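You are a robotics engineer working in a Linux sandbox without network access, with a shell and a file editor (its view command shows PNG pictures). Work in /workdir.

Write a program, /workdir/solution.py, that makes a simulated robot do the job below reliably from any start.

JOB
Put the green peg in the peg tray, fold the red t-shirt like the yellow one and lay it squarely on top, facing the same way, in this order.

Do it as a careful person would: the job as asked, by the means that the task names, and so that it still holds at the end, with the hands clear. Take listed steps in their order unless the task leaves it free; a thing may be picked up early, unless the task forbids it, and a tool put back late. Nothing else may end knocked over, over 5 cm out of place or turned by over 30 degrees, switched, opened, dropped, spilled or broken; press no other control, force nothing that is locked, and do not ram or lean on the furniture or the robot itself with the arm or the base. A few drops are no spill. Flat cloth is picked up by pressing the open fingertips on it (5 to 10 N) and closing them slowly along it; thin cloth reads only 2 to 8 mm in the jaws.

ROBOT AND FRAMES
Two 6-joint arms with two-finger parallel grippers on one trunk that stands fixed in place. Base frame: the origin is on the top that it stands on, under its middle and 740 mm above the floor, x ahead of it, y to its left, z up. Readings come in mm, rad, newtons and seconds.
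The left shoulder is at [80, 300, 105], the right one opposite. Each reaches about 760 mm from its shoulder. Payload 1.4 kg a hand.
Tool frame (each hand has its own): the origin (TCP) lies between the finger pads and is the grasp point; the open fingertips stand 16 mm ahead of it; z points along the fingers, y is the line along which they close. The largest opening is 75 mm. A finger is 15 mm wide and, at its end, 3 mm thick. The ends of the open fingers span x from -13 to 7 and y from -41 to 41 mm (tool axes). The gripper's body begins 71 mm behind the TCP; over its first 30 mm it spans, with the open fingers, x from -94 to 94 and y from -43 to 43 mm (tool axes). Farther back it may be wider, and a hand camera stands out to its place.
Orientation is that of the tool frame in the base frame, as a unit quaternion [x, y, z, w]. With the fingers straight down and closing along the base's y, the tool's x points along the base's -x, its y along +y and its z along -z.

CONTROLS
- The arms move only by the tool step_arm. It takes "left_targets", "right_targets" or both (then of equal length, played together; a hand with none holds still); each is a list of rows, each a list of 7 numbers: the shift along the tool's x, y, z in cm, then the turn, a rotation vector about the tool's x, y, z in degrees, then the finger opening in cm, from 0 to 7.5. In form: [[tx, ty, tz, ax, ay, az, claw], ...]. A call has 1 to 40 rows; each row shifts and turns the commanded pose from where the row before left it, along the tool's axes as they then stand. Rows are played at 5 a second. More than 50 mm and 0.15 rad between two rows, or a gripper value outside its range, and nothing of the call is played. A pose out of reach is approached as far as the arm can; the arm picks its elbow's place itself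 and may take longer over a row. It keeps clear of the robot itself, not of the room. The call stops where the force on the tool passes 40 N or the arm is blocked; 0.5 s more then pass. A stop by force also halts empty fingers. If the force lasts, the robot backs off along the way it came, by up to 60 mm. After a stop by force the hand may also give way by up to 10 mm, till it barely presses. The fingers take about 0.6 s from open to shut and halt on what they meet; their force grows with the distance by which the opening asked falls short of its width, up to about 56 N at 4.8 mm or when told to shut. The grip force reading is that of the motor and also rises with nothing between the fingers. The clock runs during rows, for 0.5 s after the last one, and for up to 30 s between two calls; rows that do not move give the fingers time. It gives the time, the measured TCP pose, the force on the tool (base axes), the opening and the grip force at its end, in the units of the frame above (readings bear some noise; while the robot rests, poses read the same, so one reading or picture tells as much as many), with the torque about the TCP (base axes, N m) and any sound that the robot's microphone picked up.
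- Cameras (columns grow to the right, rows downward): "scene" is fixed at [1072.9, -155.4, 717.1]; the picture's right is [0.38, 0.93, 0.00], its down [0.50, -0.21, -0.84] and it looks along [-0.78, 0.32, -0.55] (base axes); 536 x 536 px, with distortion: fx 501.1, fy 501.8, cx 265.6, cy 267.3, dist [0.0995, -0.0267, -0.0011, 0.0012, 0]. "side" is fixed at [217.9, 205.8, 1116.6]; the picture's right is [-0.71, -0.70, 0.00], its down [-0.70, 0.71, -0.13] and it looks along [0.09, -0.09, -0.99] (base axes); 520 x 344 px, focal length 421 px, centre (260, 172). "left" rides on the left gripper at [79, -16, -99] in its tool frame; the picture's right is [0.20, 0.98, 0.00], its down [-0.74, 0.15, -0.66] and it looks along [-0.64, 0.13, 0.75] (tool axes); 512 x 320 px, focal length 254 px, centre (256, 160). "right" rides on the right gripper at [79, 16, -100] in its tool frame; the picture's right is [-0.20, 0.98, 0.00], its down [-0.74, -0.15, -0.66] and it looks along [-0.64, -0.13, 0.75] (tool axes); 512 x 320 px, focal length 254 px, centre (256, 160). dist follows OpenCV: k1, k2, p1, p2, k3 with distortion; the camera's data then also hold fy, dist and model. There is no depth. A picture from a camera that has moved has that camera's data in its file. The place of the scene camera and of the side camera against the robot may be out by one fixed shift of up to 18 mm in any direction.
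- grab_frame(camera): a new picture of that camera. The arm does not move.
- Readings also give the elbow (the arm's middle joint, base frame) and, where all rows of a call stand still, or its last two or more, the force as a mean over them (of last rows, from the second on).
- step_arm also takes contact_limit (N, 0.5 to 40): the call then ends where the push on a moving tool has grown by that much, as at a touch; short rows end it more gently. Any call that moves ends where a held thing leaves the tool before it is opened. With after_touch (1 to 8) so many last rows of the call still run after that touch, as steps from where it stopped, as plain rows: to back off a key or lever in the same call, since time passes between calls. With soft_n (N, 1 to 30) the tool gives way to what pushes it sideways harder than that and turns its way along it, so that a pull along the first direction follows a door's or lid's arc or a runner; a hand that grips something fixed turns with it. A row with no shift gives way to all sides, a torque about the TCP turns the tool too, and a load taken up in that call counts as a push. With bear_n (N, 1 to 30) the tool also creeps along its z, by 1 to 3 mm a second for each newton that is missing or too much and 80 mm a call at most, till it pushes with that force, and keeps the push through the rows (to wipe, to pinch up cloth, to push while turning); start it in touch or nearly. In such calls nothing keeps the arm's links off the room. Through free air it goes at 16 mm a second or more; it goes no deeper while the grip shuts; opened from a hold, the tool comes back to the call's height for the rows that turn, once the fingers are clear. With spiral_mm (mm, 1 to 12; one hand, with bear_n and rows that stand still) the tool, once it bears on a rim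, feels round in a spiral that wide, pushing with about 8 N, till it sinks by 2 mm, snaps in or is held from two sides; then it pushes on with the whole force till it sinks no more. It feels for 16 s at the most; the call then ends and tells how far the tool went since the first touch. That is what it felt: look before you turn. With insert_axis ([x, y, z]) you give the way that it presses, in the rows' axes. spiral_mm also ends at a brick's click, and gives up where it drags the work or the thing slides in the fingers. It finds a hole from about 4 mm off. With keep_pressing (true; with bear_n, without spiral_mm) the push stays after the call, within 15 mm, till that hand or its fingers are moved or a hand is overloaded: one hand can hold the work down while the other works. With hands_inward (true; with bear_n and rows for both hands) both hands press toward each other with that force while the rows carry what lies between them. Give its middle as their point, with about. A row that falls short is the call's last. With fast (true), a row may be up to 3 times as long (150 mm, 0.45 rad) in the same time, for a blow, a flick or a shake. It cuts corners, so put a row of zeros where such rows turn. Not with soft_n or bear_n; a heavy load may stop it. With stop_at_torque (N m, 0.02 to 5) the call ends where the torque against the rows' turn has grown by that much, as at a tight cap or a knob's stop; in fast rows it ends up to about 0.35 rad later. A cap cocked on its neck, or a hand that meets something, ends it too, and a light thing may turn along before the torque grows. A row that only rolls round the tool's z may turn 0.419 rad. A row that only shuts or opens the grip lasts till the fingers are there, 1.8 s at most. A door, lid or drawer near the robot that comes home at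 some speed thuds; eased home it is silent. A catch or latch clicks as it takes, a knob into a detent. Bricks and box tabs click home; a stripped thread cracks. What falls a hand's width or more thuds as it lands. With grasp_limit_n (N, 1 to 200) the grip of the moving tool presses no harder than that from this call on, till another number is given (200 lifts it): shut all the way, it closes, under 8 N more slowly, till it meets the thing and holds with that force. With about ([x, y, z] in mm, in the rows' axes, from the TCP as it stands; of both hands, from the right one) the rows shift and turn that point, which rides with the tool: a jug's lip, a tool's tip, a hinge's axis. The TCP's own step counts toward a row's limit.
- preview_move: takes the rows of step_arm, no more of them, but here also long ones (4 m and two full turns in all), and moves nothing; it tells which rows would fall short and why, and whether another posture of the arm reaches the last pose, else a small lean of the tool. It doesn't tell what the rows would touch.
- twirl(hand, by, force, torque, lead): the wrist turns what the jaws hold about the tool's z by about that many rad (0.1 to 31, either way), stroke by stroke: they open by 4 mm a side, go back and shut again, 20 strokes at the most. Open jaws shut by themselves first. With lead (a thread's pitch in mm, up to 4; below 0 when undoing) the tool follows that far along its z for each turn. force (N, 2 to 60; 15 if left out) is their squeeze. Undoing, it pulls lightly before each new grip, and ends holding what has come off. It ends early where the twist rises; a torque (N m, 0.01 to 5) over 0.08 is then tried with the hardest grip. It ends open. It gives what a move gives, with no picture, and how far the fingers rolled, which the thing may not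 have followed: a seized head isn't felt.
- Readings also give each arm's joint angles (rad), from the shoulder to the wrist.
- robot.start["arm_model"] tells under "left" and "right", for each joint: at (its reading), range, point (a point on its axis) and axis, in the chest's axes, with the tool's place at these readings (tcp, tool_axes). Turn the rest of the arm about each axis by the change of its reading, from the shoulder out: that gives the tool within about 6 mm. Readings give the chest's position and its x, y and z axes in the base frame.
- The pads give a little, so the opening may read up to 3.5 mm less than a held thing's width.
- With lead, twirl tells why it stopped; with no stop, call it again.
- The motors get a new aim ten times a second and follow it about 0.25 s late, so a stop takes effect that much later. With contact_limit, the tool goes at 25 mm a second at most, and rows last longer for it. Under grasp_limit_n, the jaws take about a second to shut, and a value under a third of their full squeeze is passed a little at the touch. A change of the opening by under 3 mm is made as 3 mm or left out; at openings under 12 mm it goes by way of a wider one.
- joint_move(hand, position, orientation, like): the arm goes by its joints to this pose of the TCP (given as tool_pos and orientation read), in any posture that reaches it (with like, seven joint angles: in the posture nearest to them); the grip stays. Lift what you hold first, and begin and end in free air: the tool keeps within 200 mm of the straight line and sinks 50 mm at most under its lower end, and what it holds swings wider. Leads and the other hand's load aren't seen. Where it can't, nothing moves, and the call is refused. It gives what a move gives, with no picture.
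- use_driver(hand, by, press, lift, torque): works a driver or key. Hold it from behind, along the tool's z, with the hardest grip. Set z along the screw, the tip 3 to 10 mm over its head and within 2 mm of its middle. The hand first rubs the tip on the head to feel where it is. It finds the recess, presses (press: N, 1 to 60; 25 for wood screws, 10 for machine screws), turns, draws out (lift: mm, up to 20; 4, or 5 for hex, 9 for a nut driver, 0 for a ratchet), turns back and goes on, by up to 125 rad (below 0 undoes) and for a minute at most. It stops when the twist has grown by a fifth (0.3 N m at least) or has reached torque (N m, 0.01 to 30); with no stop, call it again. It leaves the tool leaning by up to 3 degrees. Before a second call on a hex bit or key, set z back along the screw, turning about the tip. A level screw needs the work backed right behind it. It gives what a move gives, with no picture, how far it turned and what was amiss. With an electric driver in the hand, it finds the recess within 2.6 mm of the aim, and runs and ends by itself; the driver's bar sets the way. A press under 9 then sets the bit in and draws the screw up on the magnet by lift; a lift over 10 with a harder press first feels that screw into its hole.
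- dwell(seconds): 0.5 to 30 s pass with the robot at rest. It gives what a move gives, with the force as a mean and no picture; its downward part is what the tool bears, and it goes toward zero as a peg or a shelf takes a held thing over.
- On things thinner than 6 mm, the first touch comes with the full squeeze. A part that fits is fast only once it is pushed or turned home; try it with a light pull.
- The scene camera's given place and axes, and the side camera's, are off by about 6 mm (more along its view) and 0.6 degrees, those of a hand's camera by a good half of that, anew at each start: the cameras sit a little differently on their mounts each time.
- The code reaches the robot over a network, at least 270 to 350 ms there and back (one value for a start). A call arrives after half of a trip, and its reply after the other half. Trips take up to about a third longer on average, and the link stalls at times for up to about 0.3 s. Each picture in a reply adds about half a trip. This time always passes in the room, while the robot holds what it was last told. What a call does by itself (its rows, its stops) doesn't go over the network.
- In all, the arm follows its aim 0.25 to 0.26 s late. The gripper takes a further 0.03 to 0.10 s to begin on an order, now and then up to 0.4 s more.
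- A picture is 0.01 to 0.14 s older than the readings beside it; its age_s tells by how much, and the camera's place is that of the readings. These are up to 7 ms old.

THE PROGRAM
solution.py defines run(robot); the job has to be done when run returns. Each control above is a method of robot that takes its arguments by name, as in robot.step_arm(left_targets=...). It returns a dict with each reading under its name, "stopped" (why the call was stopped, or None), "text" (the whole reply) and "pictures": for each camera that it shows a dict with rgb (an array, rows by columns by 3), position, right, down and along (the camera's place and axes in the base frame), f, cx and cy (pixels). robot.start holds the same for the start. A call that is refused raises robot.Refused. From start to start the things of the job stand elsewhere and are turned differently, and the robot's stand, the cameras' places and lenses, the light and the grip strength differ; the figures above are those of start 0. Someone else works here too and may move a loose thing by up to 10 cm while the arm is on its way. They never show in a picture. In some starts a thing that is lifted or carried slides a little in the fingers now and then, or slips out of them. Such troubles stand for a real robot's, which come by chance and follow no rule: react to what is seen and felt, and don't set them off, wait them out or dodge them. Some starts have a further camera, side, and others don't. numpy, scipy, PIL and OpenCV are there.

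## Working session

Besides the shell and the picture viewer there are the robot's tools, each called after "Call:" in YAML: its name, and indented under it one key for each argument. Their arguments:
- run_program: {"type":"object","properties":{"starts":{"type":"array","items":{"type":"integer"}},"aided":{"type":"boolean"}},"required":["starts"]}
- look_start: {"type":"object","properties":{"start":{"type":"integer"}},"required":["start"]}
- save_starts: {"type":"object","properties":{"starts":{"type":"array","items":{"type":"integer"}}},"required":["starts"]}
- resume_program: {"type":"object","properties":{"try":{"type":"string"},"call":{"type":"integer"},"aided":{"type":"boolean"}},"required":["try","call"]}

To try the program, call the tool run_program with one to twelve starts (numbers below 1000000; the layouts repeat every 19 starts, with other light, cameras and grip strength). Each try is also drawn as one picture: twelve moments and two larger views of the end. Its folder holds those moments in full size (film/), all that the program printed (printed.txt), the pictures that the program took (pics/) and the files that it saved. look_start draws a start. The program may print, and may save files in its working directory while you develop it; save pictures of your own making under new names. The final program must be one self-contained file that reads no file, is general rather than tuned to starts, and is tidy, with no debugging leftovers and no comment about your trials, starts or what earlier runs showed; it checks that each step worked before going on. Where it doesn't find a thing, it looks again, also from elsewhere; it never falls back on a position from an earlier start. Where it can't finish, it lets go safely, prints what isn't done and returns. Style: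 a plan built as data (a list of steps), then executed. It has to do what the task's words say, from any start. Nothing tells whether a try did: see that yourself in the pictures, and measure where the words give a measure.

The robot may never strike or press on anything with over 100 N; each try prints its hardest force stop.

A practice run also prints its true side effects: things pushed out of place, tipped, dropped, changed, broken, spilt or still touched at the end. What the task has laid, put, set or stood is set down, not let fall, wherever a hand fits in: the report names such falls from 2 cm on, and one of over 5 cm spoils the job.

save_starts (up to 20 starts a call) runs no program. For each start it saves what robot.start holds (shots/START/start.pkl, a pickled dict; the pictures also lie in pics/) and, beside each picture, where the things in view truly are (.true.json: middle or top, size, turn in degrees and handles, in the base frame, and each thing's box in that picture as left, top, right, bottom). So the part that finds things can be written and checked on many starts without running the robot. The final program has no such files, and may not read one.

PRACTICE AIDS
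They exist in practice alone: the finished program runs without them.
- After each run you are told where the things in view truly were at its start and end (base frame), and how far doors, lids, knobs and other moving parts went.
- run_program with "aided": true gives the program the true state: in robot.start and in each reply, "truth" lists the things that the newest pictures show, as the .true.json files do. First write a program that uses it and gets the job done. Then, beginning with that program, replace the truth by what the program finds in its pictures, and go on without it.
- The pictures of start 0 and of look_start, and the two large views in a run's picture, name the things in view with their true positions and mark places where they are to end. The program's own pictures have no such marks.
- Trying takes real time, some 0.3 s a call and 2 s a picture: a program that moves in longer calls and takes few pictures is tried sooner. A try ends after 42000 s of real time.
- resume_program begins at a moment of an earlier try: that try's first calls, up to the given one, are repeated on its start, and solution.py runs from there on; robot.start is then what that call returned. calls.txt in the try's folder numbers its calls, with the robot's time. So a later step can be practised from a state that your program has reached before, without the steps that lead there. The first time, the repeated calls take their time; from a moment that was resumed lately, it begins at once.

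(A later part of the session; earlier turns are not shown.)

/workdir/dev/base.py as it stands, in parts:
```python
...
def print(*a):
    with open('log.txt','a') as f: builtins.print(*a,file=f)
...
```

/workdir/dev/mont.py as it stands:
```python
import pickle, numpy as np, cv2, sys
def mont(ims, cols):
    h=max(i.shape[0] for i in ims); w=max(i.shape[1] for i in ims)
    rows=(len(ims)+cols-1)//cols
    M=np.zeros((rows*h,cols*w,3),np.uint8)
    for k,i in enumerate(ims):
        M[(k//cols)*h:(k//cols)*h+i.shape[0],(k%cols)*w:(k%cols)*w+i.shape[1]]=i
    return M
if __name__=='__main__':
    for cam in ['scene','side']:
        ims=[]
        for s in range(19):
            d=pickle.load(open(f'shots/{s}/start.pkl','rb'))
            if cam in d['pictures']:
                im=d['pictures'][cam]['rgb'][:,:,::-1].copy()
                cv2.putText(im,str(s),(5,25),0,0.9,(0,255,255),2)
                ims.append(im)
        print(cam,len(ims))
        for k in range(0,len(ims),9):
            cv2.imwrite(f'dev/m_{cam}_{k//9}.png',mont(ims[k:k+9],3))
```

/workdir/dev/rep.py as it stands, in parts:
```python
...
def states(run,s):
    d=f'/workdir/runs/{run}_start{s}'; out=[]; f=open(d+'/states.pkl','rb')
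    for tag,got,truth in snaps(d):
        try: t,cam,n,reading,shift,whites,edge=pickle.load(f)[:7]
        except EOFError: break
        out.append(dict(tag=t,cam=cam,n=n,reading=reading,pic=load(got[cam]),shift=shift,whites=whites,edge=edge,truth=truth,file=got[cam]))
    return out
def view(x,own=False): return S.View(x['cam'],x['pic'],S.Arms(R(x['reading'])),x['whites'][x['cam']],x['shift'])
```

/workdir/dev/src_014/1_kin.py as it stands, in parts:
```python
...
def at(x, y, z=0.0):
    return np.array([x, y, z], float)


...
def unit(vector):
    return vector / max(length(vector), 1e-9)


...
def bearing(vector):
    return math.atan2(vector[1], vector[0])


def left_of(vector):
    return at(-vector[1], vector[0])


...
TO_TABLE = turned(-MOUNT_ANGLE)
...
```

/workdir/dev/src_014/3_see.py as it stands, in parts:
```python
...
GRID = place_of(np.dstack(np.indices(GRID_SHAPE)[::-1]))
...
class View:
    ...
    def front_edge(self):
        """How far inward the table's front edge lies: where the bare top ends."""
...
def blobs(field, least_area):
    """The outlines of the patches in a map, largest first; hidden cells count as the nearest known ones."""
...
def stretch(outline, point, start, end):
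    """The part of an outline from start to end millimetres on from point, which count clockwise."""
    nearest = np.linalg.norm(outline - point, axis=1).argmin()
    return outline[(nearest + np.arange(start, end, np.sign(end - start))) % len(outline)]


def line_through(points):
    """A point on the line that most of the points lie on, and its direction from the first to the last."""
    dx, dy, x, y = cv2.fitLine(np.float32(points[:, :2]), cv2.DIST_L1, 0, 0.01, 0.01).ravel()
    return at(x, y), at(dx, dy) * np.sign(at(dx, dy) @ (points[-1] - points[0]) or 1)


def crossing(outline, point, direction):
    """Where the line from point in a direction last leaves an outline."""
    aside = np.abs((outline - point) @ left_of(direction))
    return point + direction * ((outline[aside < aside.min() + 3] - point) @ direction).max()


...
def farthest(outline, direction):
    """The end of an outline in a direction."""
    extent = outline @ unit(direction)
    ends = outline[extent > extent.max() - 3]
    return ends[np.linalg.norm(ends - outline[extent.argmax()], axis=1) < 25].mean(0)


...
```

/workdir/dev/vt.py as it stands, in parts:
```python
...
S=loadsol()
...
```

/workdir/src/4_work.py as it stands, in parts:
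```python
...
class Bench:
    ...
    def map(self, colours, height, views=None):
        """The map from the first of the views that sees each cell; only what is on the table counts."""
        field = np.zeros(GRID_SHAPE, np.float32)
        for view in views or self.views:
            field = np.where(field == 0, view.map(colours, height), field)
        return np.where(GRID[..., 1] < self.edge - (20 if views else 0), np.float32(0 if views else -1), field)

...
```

View /workdir/dev/o2.png

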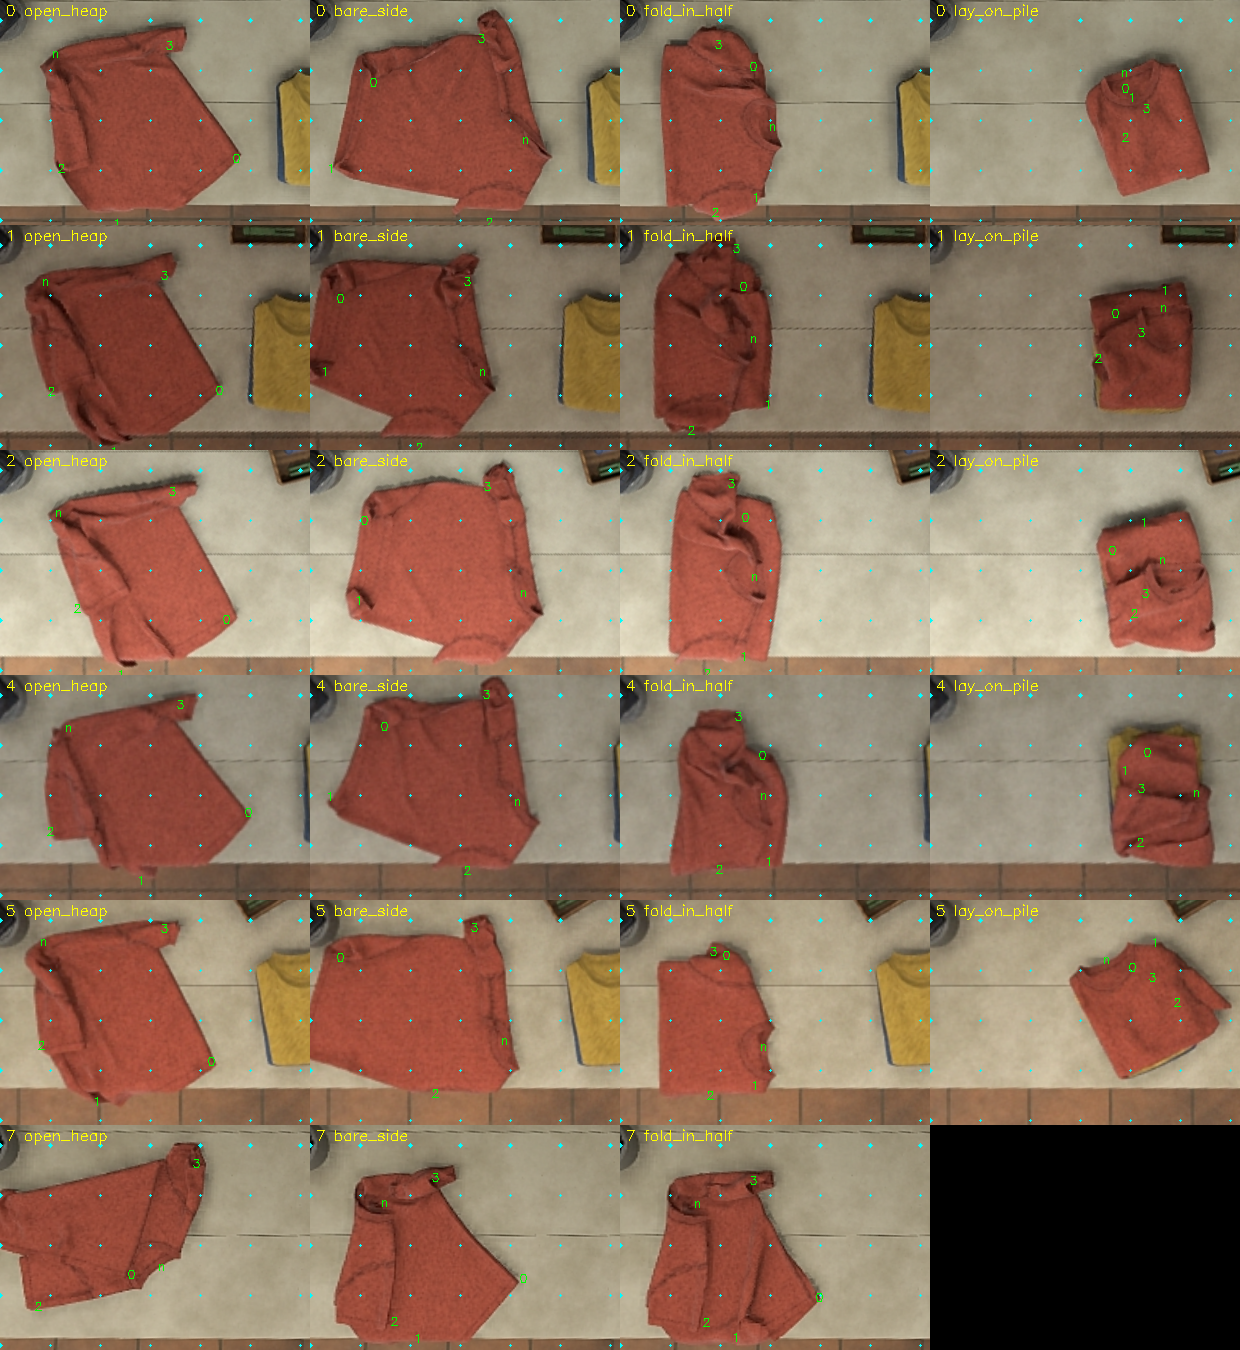

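View /workdir/dev/o.png

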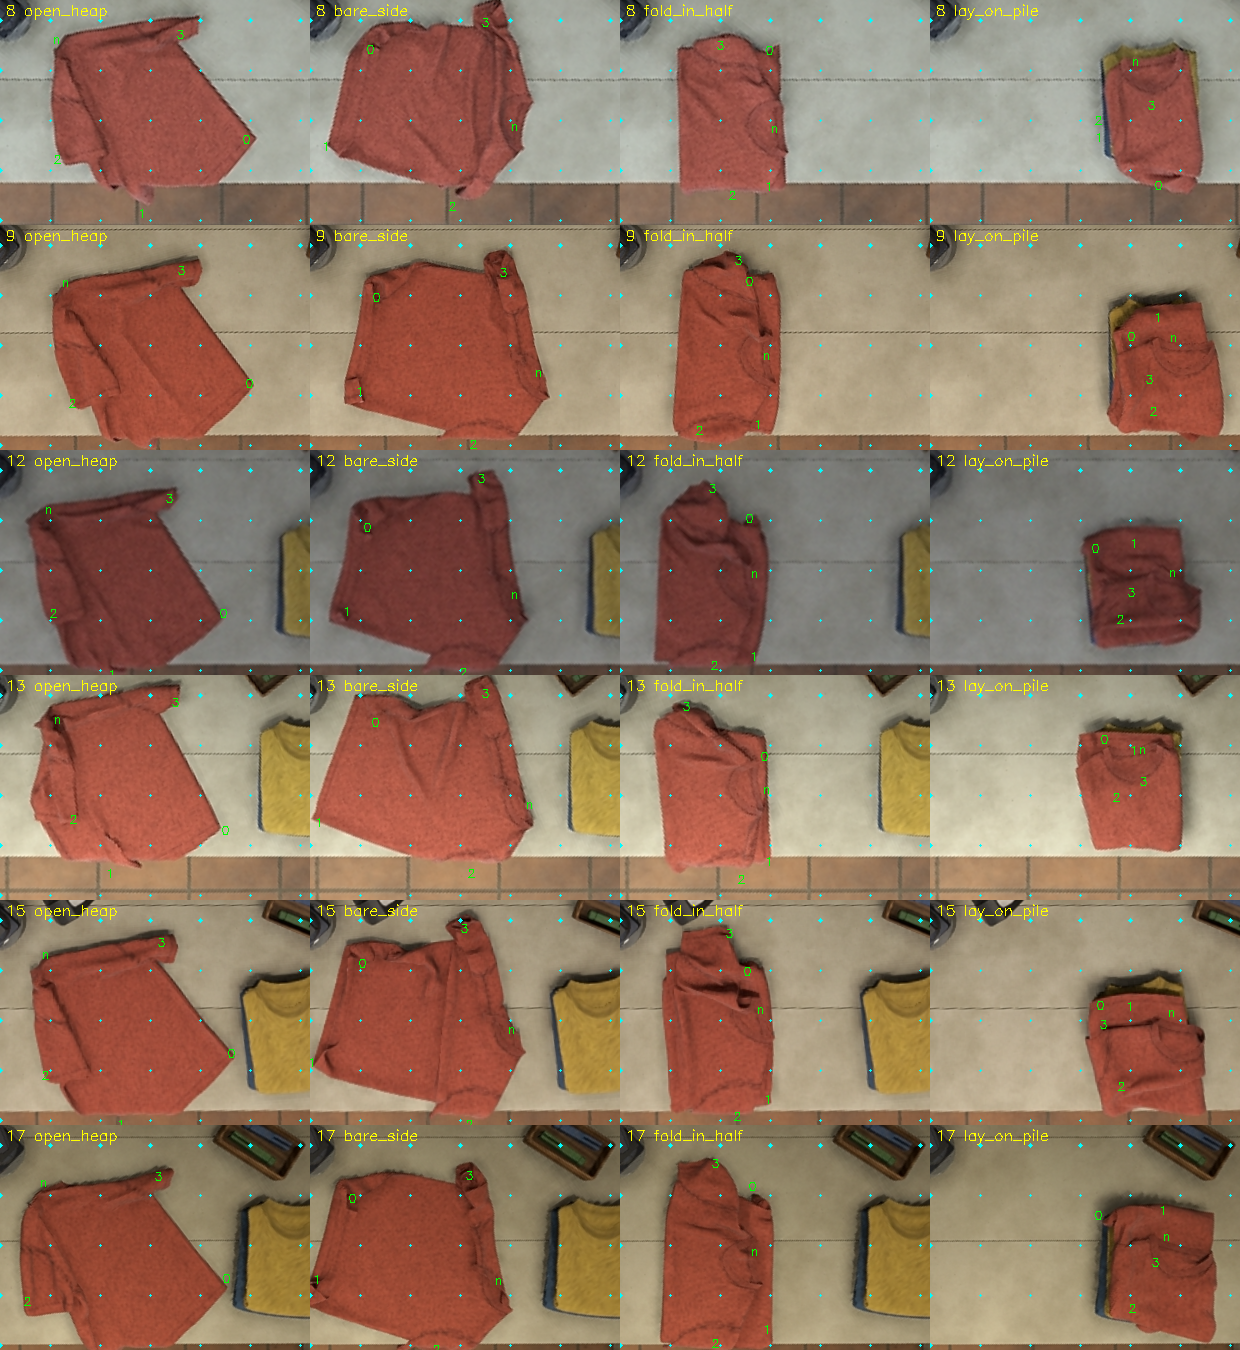

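```bash
cd /workdir; for n in 0 1 2 4 5 8 9 12 13 15 17; do echo "=== $n $(grep VARIANT runs/015_start$n/log.txt | sed 's/.*side/side/')"; grep  '^== \(make\|fetch\|ret\)\|   pile\|SETBACK' runs/015_start$n/log.txt | cut -c1-150; done; echo; grep -v '^     \|hinge' runs/015_start7/log.txt | sed -n '/open_heap 0/,$p' | cut -c1-250
```

```text
=== 0 side': 46, 'apex': 140, 'high': 155, 'force': 7, 'gap': 7}
   pile [ 648. -210.   42.] 95 true []
   pile [ 638. -218.   42.] 95 true [([635, -222, 31], 91.0), ([632, -223, 10], 88.0)]
== make_room 0 call 15
== fetch_pile 0 call 46
   pile [ 420. -214.   42.] 106 true [([635, -222, 31], 91.0), ([632, -223, 10], 88.0)]
== return_pile 0 call 74
   pile [ 626. -218.   42.] 92 true [([425, -216, 31], 107.0), ([419, -217, 10], 105.0)]
=== 1 side': 46, 'apex': 165, 'high': 155, 'force': 7, 'gap': 7}
   pile [ 596. -210.   42.] 88 true []
   pile [ 600. -218.   42.] 88 true [([592, -218, 31], 86.0), ([593, -221, 10], 83.0)]
== make_room 0 call 14
== fetch_pile 0 call 45
   pile [ 428. -222.   42.] 92 true [([592, -218, 31], 86.0), ([593, -221, 10], 83.0)]
== return_pile 0 call 73
   pile [ 616. -200.   42.] 93 true [([421, -221, 31], 90.0), ([421, -223, 10], 87.0)]
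   pile [ 580. -228.   42.] 93 true [([421, -221, 31], 90.0), ([421, -223, 10], 87.0)]
   pile [ 626. -200.   42.] 98 true [([421, -221, 31], 90.0), ([421, -223, 10], 87.0)]
=== 2 side': 46, 'apex': 150, 'high': 175, 'force': 7, 'gap': 7}
   pile [ 740. -212.   42.] 95 true []
   pile [ 718. -228.   42.] 95 true [([717, -221, 31], 95.0), ([711, -220, 10], 92.0)]
== make_room 0 call 14
== fetch_pile 0 call 44
   pile [ 414. -226.   42.] 98 true [([717, -221, 31], 95.0), ([711, -220, 10], 92.0)]
== return_pile 0 call 71
   pile [ 634. -224.   42.] 94 true [([418, -217, 31], 99.0), ([411, -217, 10], 96.0)]
   pile [ 730. -244.   42.] 88 true [([418, -217, 31], 99.0), ([411, -217, 10], 96.0)]
   SETBACK stopped in row 13 (left hand): the arm was blocked; the commanded pose is now the measured one
== return_pile 1 call 91
   SETBACK stopped in row 13 (left hand): the arm was blocked; the commanded pose is now the measured one
== return_pile 2 call 97
   SETBACK stopped in row 6 (left hand): the arm was blocked; the commanded pose is now the measured one
=== 4 side': 56, 'apex': 140, 'high': 155, 'force': 7, 'gap': 7}
   pile [ 702. -184.   42.] 95 true []
   pile [ 678. -190.   42.] 95 true [([692, -177, 31], 91.0), ([689, -179, 10], 88.0)]
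== make_room 0 call 13
== fetch_pile 0 call 44
   pile [ 428. -176.   42.] 95 true [([692, -177, 31], 91.0), ([689, -179, 10], 88.0)]
== return_pile 0 call 72
   pile [ 624. -230.   42.] 96 true [([443, -163, 31], 91.0), ([442, -165, 10], 89.0)]
   pile [ 674. -182.   42.] 94 true [([443, -163, 31], 91.0), ([442, -165, 10], 89.0)]
=== 5 side': 56, 'apex': 165, 'high': 155, 'force': 7, 'gap': 7}
   pile [ 618. -170.   42.] 98 true []
   pile [ 618. -156.   42.] 98 true [([601, -164, 31], 97.0), ([594, -164, 10], 95.0)]
== make_room 0 call 14
== fetch_pile 0 call 46
   pile [ 414. -168.   42.] 117 true [([601, -164, 31], 97.0), ([594, -164, 10], 95.0)]
== return_pile 0 call 74
   pile [ 626. -162.   42.] 88 true [([404, -175, 31], 117.0), ([407, -179, 10], 114.0)]
=== 8 side': 46, 'apex': 140, 'high': 155, 'force': 10, 'gap': 7}
   pile [ 820. -154.   42.] 92 true []
   pile [ 796. -162.   42.] 92 true [([792, -158, 31], 91.0), ([789, -160, 10], 88.0)]
== make_room 0 call 14
== fetch_pile 0 call 46
   pile [ 414. -168.   42.] 95 true [([792, -158, 31], 91.0), ([789, -160, 10], 88.0)]
== return_pile 0 call 73
   pile [ 612. -176.   42.] 91 true [([416, -165, 31], 93.0), ([414, -165, 10], 90.0)]
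   pile [ 752. -176.   42.] 93 true [([416, -165, 31], 93.0), ([414, -165, 10], 90.0)]
   pile [ 778. -164.   42.] 99 true [([416, -165, 31], 93.0), ([414, -165, 10], 90.0)]
=== 9 side': 46, 'apex': 165, 'high': 155, 'force': 10, 'gap': 7}
   pile [ 748. -216.   42.] 92 true []
   pile [ 726. -234.   42.] 92 true [([737, -219, 31], 90.0), ([734, -221, 10], 88.0)]
== make_room 0 call 14
== fetch_pile 0 call 45
   pile [ 430. -232.   42.] 95 true [([737, -219, 31], 90.0), ([734, -221, 10], 88.0)]
== return_pile 0 call 72
   pile [ 616. -248.   42.] 93 true [([441, -214, 31], 90.0), ([441, -216, 10], 88.0)]
   pile [ 734. -254.   42.] 102 true [([441, -214, 31], 90.0), ([441, -216, 10], 88.0)]
   SETBACK stopped in row 5 (left hand): the force on the tool passed its limit at 40 N (the readings are from after the stop); the commanded pose is 
== return_pile 1 call 92
   SETBACK stopped in row 5 (left hand): the force on the tool passed its limit at 40 N (the readings are from after the stop); the commanded pose is 
== return_pile 2 call 98
   SETBACK stopped in row 6 (left hand): the force on the tool passed its limit at 43 N (the readings are from after the stop); the commanded pose is 
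   SETBACK in let_go stopped in row 6 (left hand): the arm was blocked; the commanded pose is now the measured one
=== 12 side': 46, 'apex': 150, 'high': 175, 'force': 10, 'gap': 7}
   pile [ 648. -218.   42.] 92 true []
   pile [ 654. -212.   42.] 92 true [([649, -211, 31], 88.0), ([648, -212, 10], 86.0)]
== make_room 0 call 14
== fetch_pile 0 call 45
   pile [ 410. -226.   42.] 95 true [([649, -211, 31], 88.0), ([648, -212, 10], 86.0)]
== return_pile 0 call 73
   pile [ 620. -206.   42.] 96 true [([408, -224, 31], 94.0), ([404, -223, 10], 92.0)]
   pile [ 662. -232.   42.] 83 true [([408, -224, 31], 94.0), ([404, -223, 10], 92.0)]
   SETBACK stopped in row 14 (left hand): the arm was blocked; the commanded pose is now the measured one
== return_pile 1 call 93
   pile [ 640. -226.   42.] 77 true [([408, -224, 31], 94.0), ([404, -223, 10], 92.0)]
   pile [ 684. -186.   42.] 86 true [([408, -224, 31], 94.0), ([404, -223, 10], 92.0)]
   pile [ 634. -214.   42.] 80 true [([408, -224, 31], 94.0), ([404, -223, 10], 92.0)]
=== 13 side': 56, 'apex': 140, 'high': 155, 'force': 10, 'gap': 7}
   pile [ 610. -162.   42.] 88 true []
   pile [ 618. -176.   42.] 88 true [([621, -170, 31], 88.0), ([620, -170, 10], 86.0)]
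== make_room 0 call 14
== fetch_pile 0 call 45
   pile [ 422. -178.   42.] 92 true [([621, -170, 31], 88.0), ([620, -170, 10], 86.0)]
== return_pile 0 call 73
   pile [ 616. -188.   42.] 100 true [([425, -172, 31], 91.0), ([422, -173, 10], 88.0)]
=== 15 side': 56, 'apex': 165, 'high': 155, 'force': 10, 'gap': 7}
   pile [ 574. -216.   42.] 95 true []
   pile [ 562. -218.   42.] 95 true [([571, -216, 31], 95.0), ([565, -216, 10], 93.0)]
== make_room 0 call 15
== fetch_pile 0 call 46
   pile [ 408. -224.   42.] 96 true [([571, -216, 31], 95.0), ([565, -216, 10], 93.0)]
== return_pile 0 call 73
   pile [ 544. -220.   42.] 91 true [([419, -221, 31], 99.0), ([417, -221, 10], 96.0)]
   pile [ 562. -238.   42.] 96 true [([419, -221, 31], 99.0), ([417, -221, 10], 96.0)]
   pile [ 548. -178.   42.] 97 true [([419, -221, 31], 99.0), ([417, -221, 10], 96.0)]
=== 17 side': 56, 'apex': 150, 'high': 175, 'force': 10, 'gap': 7}
   pile [ 458. -232.   42.] 85 true []
   pile [ 460. -218.   42.] 85 true [([457, -217, 31], 84.0), ([459, -218, 10], 81.0)]
== make_room 0 call 14
   pile [ 566. -208.   42.] 85 true [([457, -217, 31], 84.0), ([459, -218, 10], 81.0)]
== fetch_pile 0 call 50
   pile [ 430. -222.   42.] 85 true [([564, -207, 31], 85.0), ([564, -209, 10], 82.0)]
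== return_pile 0 call 77
   pile [ 496. -218.   42.] 99 true [([429, -221, 31], 85.0), ([429, -222, 10], 83.0)]
   pile [ 464. -212.   42.] 95 true [([429, -221, 31], 85.0), ([429, -222, 10], 83.0)]

== open_heap 0 call 14
   pinch {'right': (array([ 279.6, -211.7,    1. ]), 24), 'left': (array([ 488.4, -120.2,    1. ]), 114)}
[38.1s real 120] open_heap rows 29  
   miss right [ 279.6 -211.7    1. ] -> [-3.8 21.4  0. ]
   miss left [ 488.4 -120.2    1. ] -> [-6. 10.  0.]
[40.4s real 206] open_heap rows 2  
[41.6s real 273] open_heap rows 2  
[44.9s real 506] open_heap rows 10  
[58.3s real 1346] open_heap rows 50  
[59.5s real 1396] open_heap rows 6 stopped in row 3 (right hand): the arm was blocked (arm near the robot's body); the commanded pose is now the measured one ['stops so far: 1', "stopped in row 3 (right hand): the arm was blocked (arm near the robot'
   SETBACK stopped in row 3 (right hand): the arm was blocked (arm near the robot's body); the commanded pose is now the measured one
[61.7s real 1475] open_heap rows 7  ['stops so far: 1']
[67.7s real 1500] open_heap rows 26  ['stops so far: 1']
   truth [[416, -308, 3], [137, -403, -55], [59, -240, 22], [324, -52, 4]] neck [96, -78, 2] open 0.68 top 39.0 
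== open_heap 1 call 25
   pinch {'right': (array([ 124.6, -372.5,    1. ]), 55), 'left': (array([351.5, -47.7,   1. ]), 145)}
[73.9s real 1520] open_heap rows 24  ['stops so far: 1']
   miss right [ 124.6 -372.5    1. ] -> [-8.  18.1  0. ]
   miss left [351.5 -47.7   1. ] -> [-3.9  2.3  0. ]
[76.1s real 1538] open_heap rows 2  ['stops so far: 1']
[77.3s real 1571] open_heap rows 2  ['stops so far: 1']
[79.7s real 1657] open_heap rows 8  ['stops so far: 1']
[88.3s real 2011] open_heap rows 31  ['stops so far: 1']
[90.1s real 2059] open_heap rows 5  ['stops so far: 1']
[96.1s real 2073] open_heap rows 26  ['stops so far: 1']
   truth [[264, -260, 10], [-28, -183, 7], [78, -322, 8], [393, -37, 7]] neck [323, -243, 2] open 0.6 top 29.0 
== bare_side 0 call 35
   pinch {'right': (array([ 364.6, -187.1,    3. ]), 82), 'left': (array([400.5, -15. ,   2. ]), 172)}
[101.9s real 2086] bare_side rows 21  ['stops so far: 1']
   miss right [ 364.6 -187.1    3. ] -> [ 3.9 17.7  0. ]
   miss left [400.5 -15.    2. ] -> [-8.  6.  0.]
[104.3s real 2093] bare_side rows 3  ['stops so far: 1']
[105.8s real 2102] bare_side rows 2  ['stops so far: 1']
[108.8s real 2178] bare_side rows 11  ['stops so far: 1']
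[118.4s real 2475] bare_side rows 36  ['stops so far: 1']
[120.7s real 2519] bare_side rows 7  ['stops so far: 1']
[124.3s real 2534] bare_side rows 14  ['stops so far: 1']
   truth [[428, -267, 3], [216, -386, -112], [169, -353, 16], [251, -66, 24]] neck [149, -115, 16] open 0.59 top 48.0 
== fold_in_half 0 call 45
   pinch {'left': (array([ 302.8, -113.2,    3. ]), -8), 'right': (array([ 269.9, -361. ,    3. ]), -8)}
[130.4s real 2550] fold_in_half rows 23  ['stops so far: 1']
   miss left [ 302.8 -113.2    3. ] -> [-2.  6.  0.]
   miss right [ 269.9 -361.     3. ] -> [-3.9 12.3  0. ]
[132.7s real 2561] fold_in_half rows 2  ['stops so far: 1']
[133.8s real 2565] fold_in_half rows 2  ['stops so far: 1']
[137.3s real 2630] fold_in_half rows 11  ['stops so far: 1']
[139.9s real 2699] fold_in_half rows 10 stopped in row 5 (left hand): the held thing left the tool; the commanded pose is now the measured one ['stops so far: 1', 'stopped in row 5 (left hand): the held thing left the tool; the commanded pose is now 
   SETBACK stopped in row 5 (left hand): the held thing left the tool; the commanded pose is now the measured one
[141.7s real 2737] fold_in_half rows 5  ['stops so far: 1']
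[146.1s real 2748] fold_in_half rows 18  ['stops so far: 1']
   truth [[399, -304, 8], [233, -385, -103], [173, -356, 16], [267, -71, 16]] neck [156, -117, 15] open 0.58 top 41.0 
```

```bash
cd /workdir; python3 dev/last.py 015 fetch_pile,lay_on_pile,return_pile 0 1 2 4 5 8 9 12 13 15 17 res=2.4 u0=260 u1=900 v0=-420 v1=60 cols=6
```

```text
(no output)
```

View /workdir/dev/o.png

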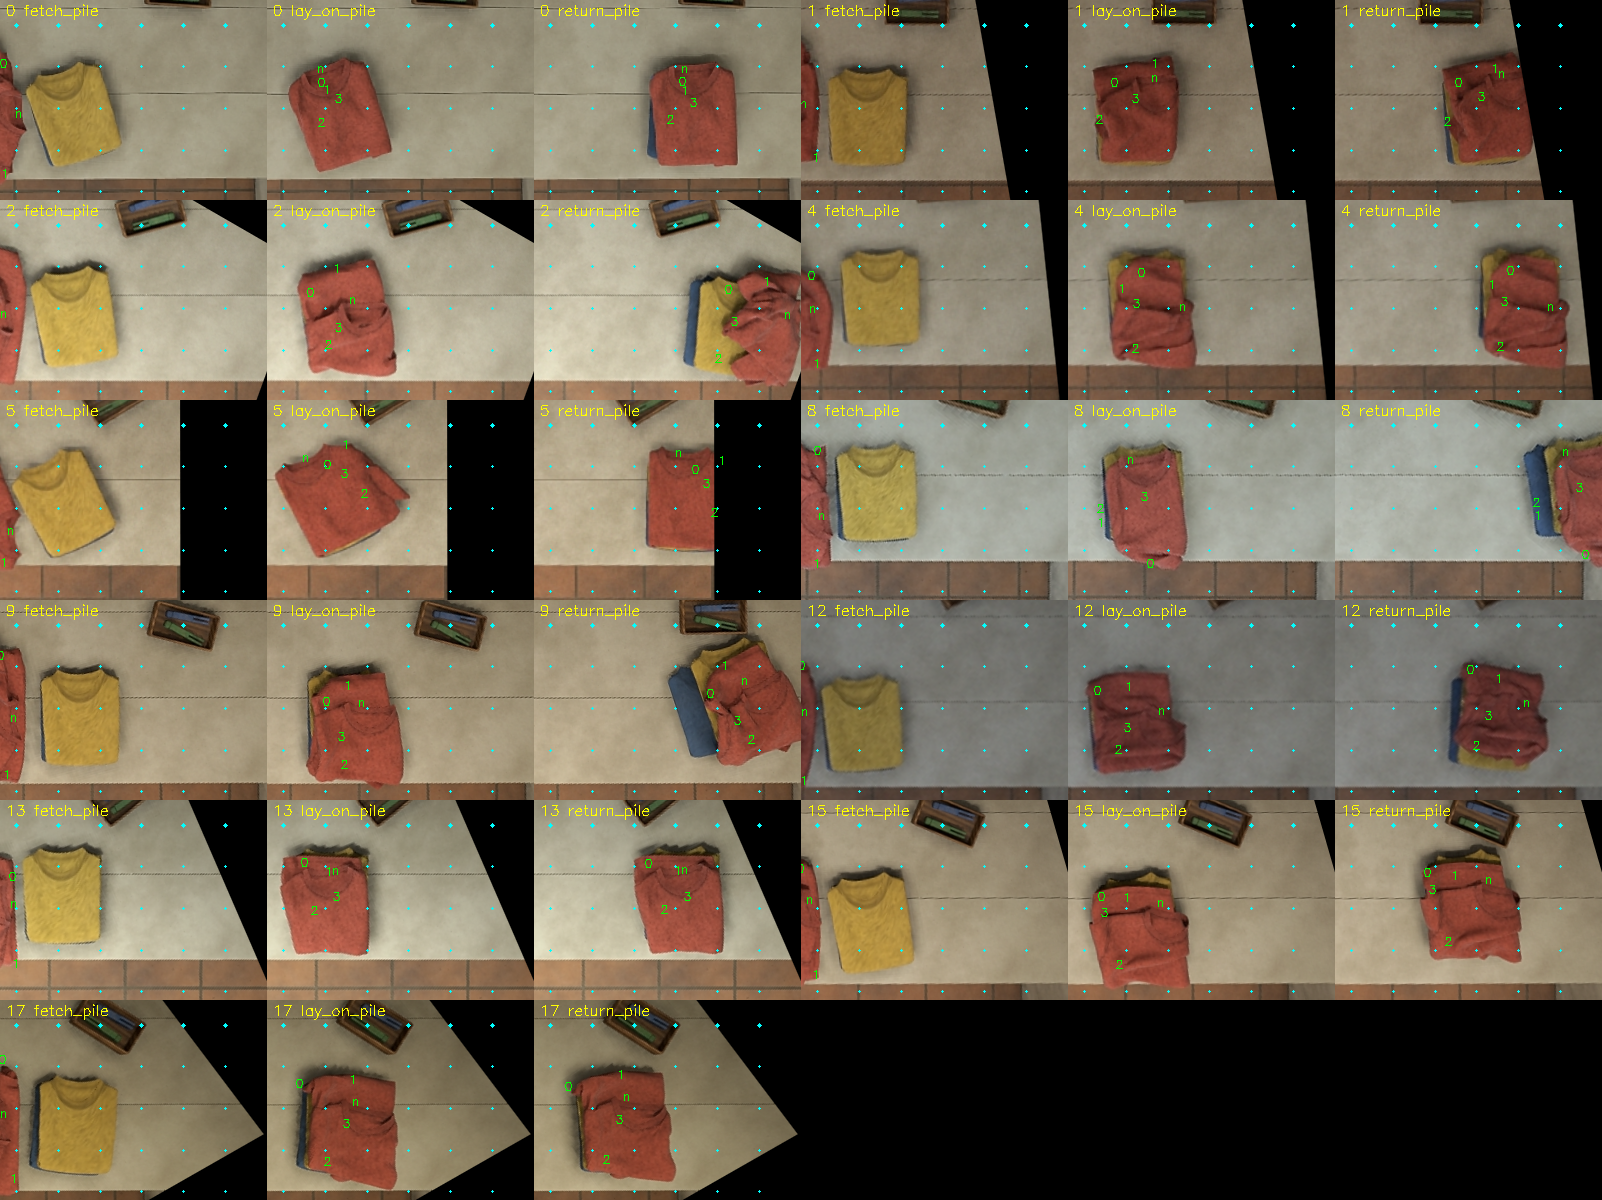

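```bash
cd /workdir; python3 dev/last.py 015 fold_in_half,fetch_pile,lay_on_pile 0 5 13 res=1.0 u0=60 u1=600 v0=-400 v1=-20 cols=3
```

```text
(no output)
```

View /workdir/dev/o.png

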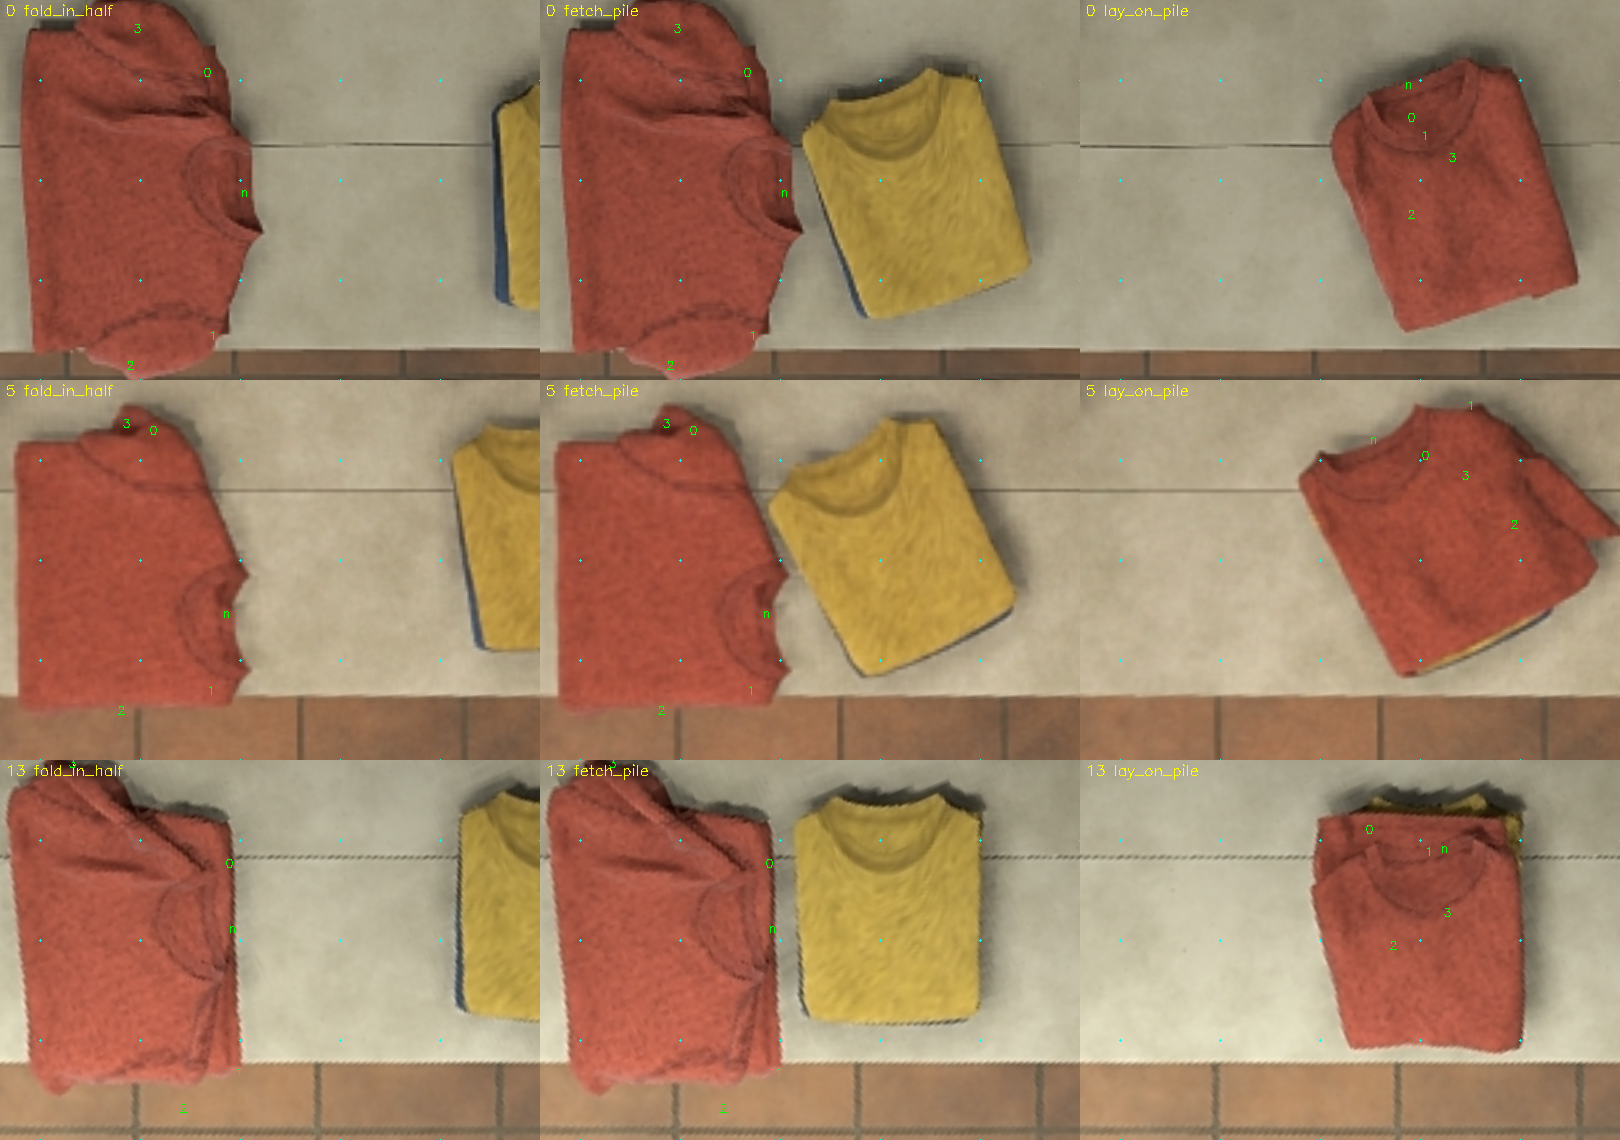

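```bash
cd /workdir; cat dev/rep.py
```

```text
"""rebuild the Views of a run: states(run,start) -> [(tag,cam,n,reading,picture,shift,whites,edge,truth)]"""
import sys,pickle,glob,numpy as np,cv2,math
sys.path.insert(0,'/workdir/dev')
from vt import S,R,paint
from show import snaps,load
from mont import mont
def states(run,s):
    d=f'/workdir/runs/{run}_start{s}'; out=[]; f=open(d+'/states.pkl','rb')
    for tag,got,truth in snaps(d):
        try: t,cam,n,reading,shift,whites,edge=pickle.load(f)[:7]
        except EOFError: break
        out.append(dict(tag=t,cam=cam,n=n,reading=reading,pic=load(got[cam]),shift=shift,whites=whites,edge=edge,truth=truth,file=got[cam]))
    return out
def view(x,own=False): return S.View(x['cam'],x['pic'],S.Arms(R(x['reading'])),x['whites'][x['cam']],x['shift'])
```

```bash
cd /workdir; cat dev/vt.py | head -30; cat > dev/t1.py <<'E'
import sys; sys.path.insert(0,'/workdir/dev')
from rep import *
np.set_printoptions(precision=0,suppress=True)
def outline(x,h=3):
    v=view(x); f=np.where(S.GRID[...,1]<v.front_edge(),np.float32(-1),v.map(['red'],h)); return S.blobs(f,8000)[0],v.front_edge()
for s in [0,1,2,4,5,8,9,12,13,15,17]:
    st=states('015',s)
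    b=[x for x in st if x['tag']=='bare_side' and x['cam']=='side'][-1]; t=[x for x in st if x['tag']=='fold_in_half' and x['cam']=='side'][-1]
    o,e=outline(b); corner=S.farthest(o,S.at(-1,-0.8))
    seam,a=S.line_through(S.stretch(o,corner,-40,-190)); hem,h=S.line_through(S.stretch(o,corner,40,190)); up=S.unit(a-S.left_of(h))
    ac=S.left_of(up); sel=o[((o-seam)@ac>70)&((o-seam)@ac<150)]; neck=S.farthest(sel,up)
    T=b['truth']['red t-shirt']; h1=S.TO_TABLE@T['own_corners'][1]; n=S.TO_TABLE@T['neck']
    o2,_=outline(t,8); T2=t['truth']['red t-shirt']; n2=S.TO_TABLE@T2['neck']; h2=S.TO_TABLE@T2['own_corners'][1]
    fold,side=S.line_through(S.stretch(o2,S.crossing(o2,n2*S.FLAT,-S.ALONG),-80,80)); u2=-S.left_of(side)
    print(s,'seam',round(math.degrees(S.bearing(a))),'hem',round(math.degrees(S.bearing(h))-90),'Lvis',round((neck-hem)@up),'neck s',round((neck-seam)@S.left_of(a)),'true neck',round((n-hem)@up),round((n-seam)@S.left_of(a)),'true hem',round((h1-hem)@up),'| T neck',round((n2-fold)@u2),'hem',round((h2-fold)@u2),round(h2[2]),'side',round(math.degrees(S.bearing(side))), 'n-h1 across',round((n2-h2)@side))
E
python3 dev/t1.py
```

```text
"""check detection on saved starts"""
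import sys,pickle,glob,json,importlib.util,numpy as np,cv2,math,time
sys.path.insert(0,'/workdir/dev')
from col import truth,STARTS
from mont import mont
def loadsol():
    spec=importlib.util.spec_from_file_location('sol','/workdir/solution.py'); S=importlib.util.module_from_spec(spec); spec.loader.exec_module(S); return S
S=loadsol()
class R:
    def __init__(s,d): s.start=d
COL={'red':(0,0,255),'brown':(0,80,140),'yellow':(0,255,255),'green':(0,255,0),'blue':(255,0,0)}
def paint(v,z=10):
    px=v.pixels(S.GRID+z*S.UP); im=cv2.remap(v.picture['rgb'][:,:,::-1].copy(),px,None,cv2.INTER_LINEAR)
    known=v.sample(z)[1]; im[known==0]//=3
    for c in COL:
        m=np.uint8(v.map([c],z)>0); cs=cv2.findContours(m,cv2.RETR_LIST,cv2.CHAIN_APPROX_NONE)[0]; cv2.drawContours(im,[k for k in cs if len(k)>6],-1,COL[c],1)
    return im
if __name__=='__main__':
    cam=sys.argv[1]; ims=[]
    for s in map(int,sys.argv[2:]):
        d=pickle.load(open(f'/workdir/shots/{s}/start.pkl','rb')); a=S.Arms(R(d)); v=S.View(cam,d['pictures'][cam],a)
        im=paint(v); e=v.front_edge(); r=int(S.cell_of(S.at(0,e))[1]); im[r,::4]=255; im=im[::-1].copy()
        cv2.putText(im,f'{s} {e:.0f}',(5,20),0,0.7,(0,255,255),2); ims.append(im[30:,50:650])
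    cv2.imwrite('/workdir/dev/o.png',mont(ims,3))
0 seam -11 hem -12 Lvis 417 neck s 117 true neck 373 151 true hem 5 | T neck 230 hem 191 2 side 93 n-h1 across 141
1 seam -22 hem -12 Lvis 387 neck s 127 true neck 352 158 true hem 52 | T neck 193 hem 223 2 side 90 n-h1 across 131
2 seam -17 hem -12 Lvis 387 neck s 118 true neck 363 167 true hem 48 | T neck 188 hem 176 1 side 87 n-h1 across 161
4 seam -21 hem -20 Lvis 392 neck s 128 true neck 361 172 true hem 8 | T neck 193 hem 206 -52 side 90 n-h1 across 132
5 seam -19 hem -16 Lvis 433 neck s 114 true neck 399 144 true hem 5 | T neck 205 hem 189 -42 side 91 n-h1 across 77
8 seam -17 hem -13 Lvis 378 neck s 123 true neck 374 174 true hem 22 | T neck 215 hem 203 -3 side 91 n-h1 across 115
9 seam -14 hem -13 Lvis 399 neck s 114 true neck 389 177 true hem 52 | T neck 198 hem 191 2 side 87 n-h1 across 139
12 seam -18 hem -13 Lvis 384 neck s 124 true neck 345 158 true hem 33 | T neck 186 hem 192 2 side 88 n-h1 across 166
13 seam -20 hem -19 Lvis 418 neck s 144 true neck 390 190 true hem 8 | T neck 203 hem 195 -27 side 96 n-h1 across 144
15 seam -14 hem -15 Lvis 396 neck s 142 true neck 375 187 true hem 8 | T neck 205 hem 212 2 side 93 n-h1 across 179
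17 seam -18 hem -16 Lvis 399 neck s 116 true neck 363 152 true hem 16 | T neck 180 hem 212 2 side 88 n-h1 across 155
```

```bash
cd /workdir; grep -h VARIANT runs/012_start*/log.txt | cut -c1-170; python3 dev/last.py 012 bare_side,fold_sides res=1.9 u0=-10 u1=560 v0=-420 v1=40 cols=6
```

```text
VARIANT 0 {'bite': 34, 'sweep': 1.0, 'rise': 0.27, 'tent': 36, 'apex': 0, 'lean': 0.6, 'half': 40, 'hold': 'scoop', 'over': 10, 'side': 0.55}
VARIANT 1 {'bite': 34, 'sweep': 1.0, 'rise': 0.27, 'tent': 36, 'apex': 1, 'lean': 0.6, 'half': 40, 'hold': 'tent', 'over': 10, 'side': 0.55}
VARIANT 12 {'bite': 34, 'sweep': 1.0, 'rise': 0.2, 'tent': 36, 'apex': 0, 'lean': 0.6, 'half': 40, 'hold': 'slant', 'over': 10, 'side': 0.55}
VARIANT 13 {'bite': 34, 'sweep': 1.0, 'rise': 0.2, 'tent': 36, 'apex': 1, 'lean': 0.6, 'half': 40, 'hold': 'scoop', 'over': 10, 'side': 0.55}
VARIANT 15 {'bite': 34, 'sweep': 1.0, 'rise': 0.2, 'tent': 36, 'apex': 0, 'lean': 0.6, 'half': 40, 'hold': 'tent', 'over': 35, 'side': 0.55}
VARIANT 16 {'bite': 34, 'sweep': 1.0, 'rise': 0.2, 'tent': 36, 'apex': 1, 'lean': 0.6, 'half': 40, 'hold': 'slant', 'over': 35, 'side': 0.55}
VARIANT 2 {'bite': 34, 'sweep': 1.0, 'rise': 0.27, 'tent': 36, 'apex': 0, 'lean': 0.6, 'half': 40, 'hold': 'slant', 'over': 35, 'side': 0.55}
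VARIANT 4 {'bite': 34, 'sweep': 1.0, 'rise': 0.27, 'tent': 36, 'apex': 1, 'lean': 0.6, 'half': 40, 'hold': 'scoop', 'over': 35, 'side': 0.55}
VARIANT 5 {'bite': 34, 'sweep': 1.0, 'rise': 0.27, 'tent': 36, 'apex': 0, 'lean': 0.6, 'half': 30, 'hold': 'tent', 'over': 10, 'side': 0.55}
VARIANT 7 {'bite': 34, 'sweep': 1.0, 'rise': 0.27, 'tent': 36, 'apex': 1, 'lean': 0.6, 'half': 30, 'hold': 'slant', 'over': 10, 'side': 0.55}
VARIANT 8 {'bite': 34, 'sweep': 1.0, 'rise': 0.2, 'tent': 36, 'apex': 0, 'lean': 0.6, 'half': 30, 'hold': 'scoop', 'over': 35, 'side': 0.55}
VARIANT 9 {'bite': 34, 'sweep': 1.0, 'rise': 0.2, 'tent': 36, 'apex': 1, 'lean': 0.6, 'half': 30, 'hold': 'tent', 'over': 35, 'side': 0.55}
```

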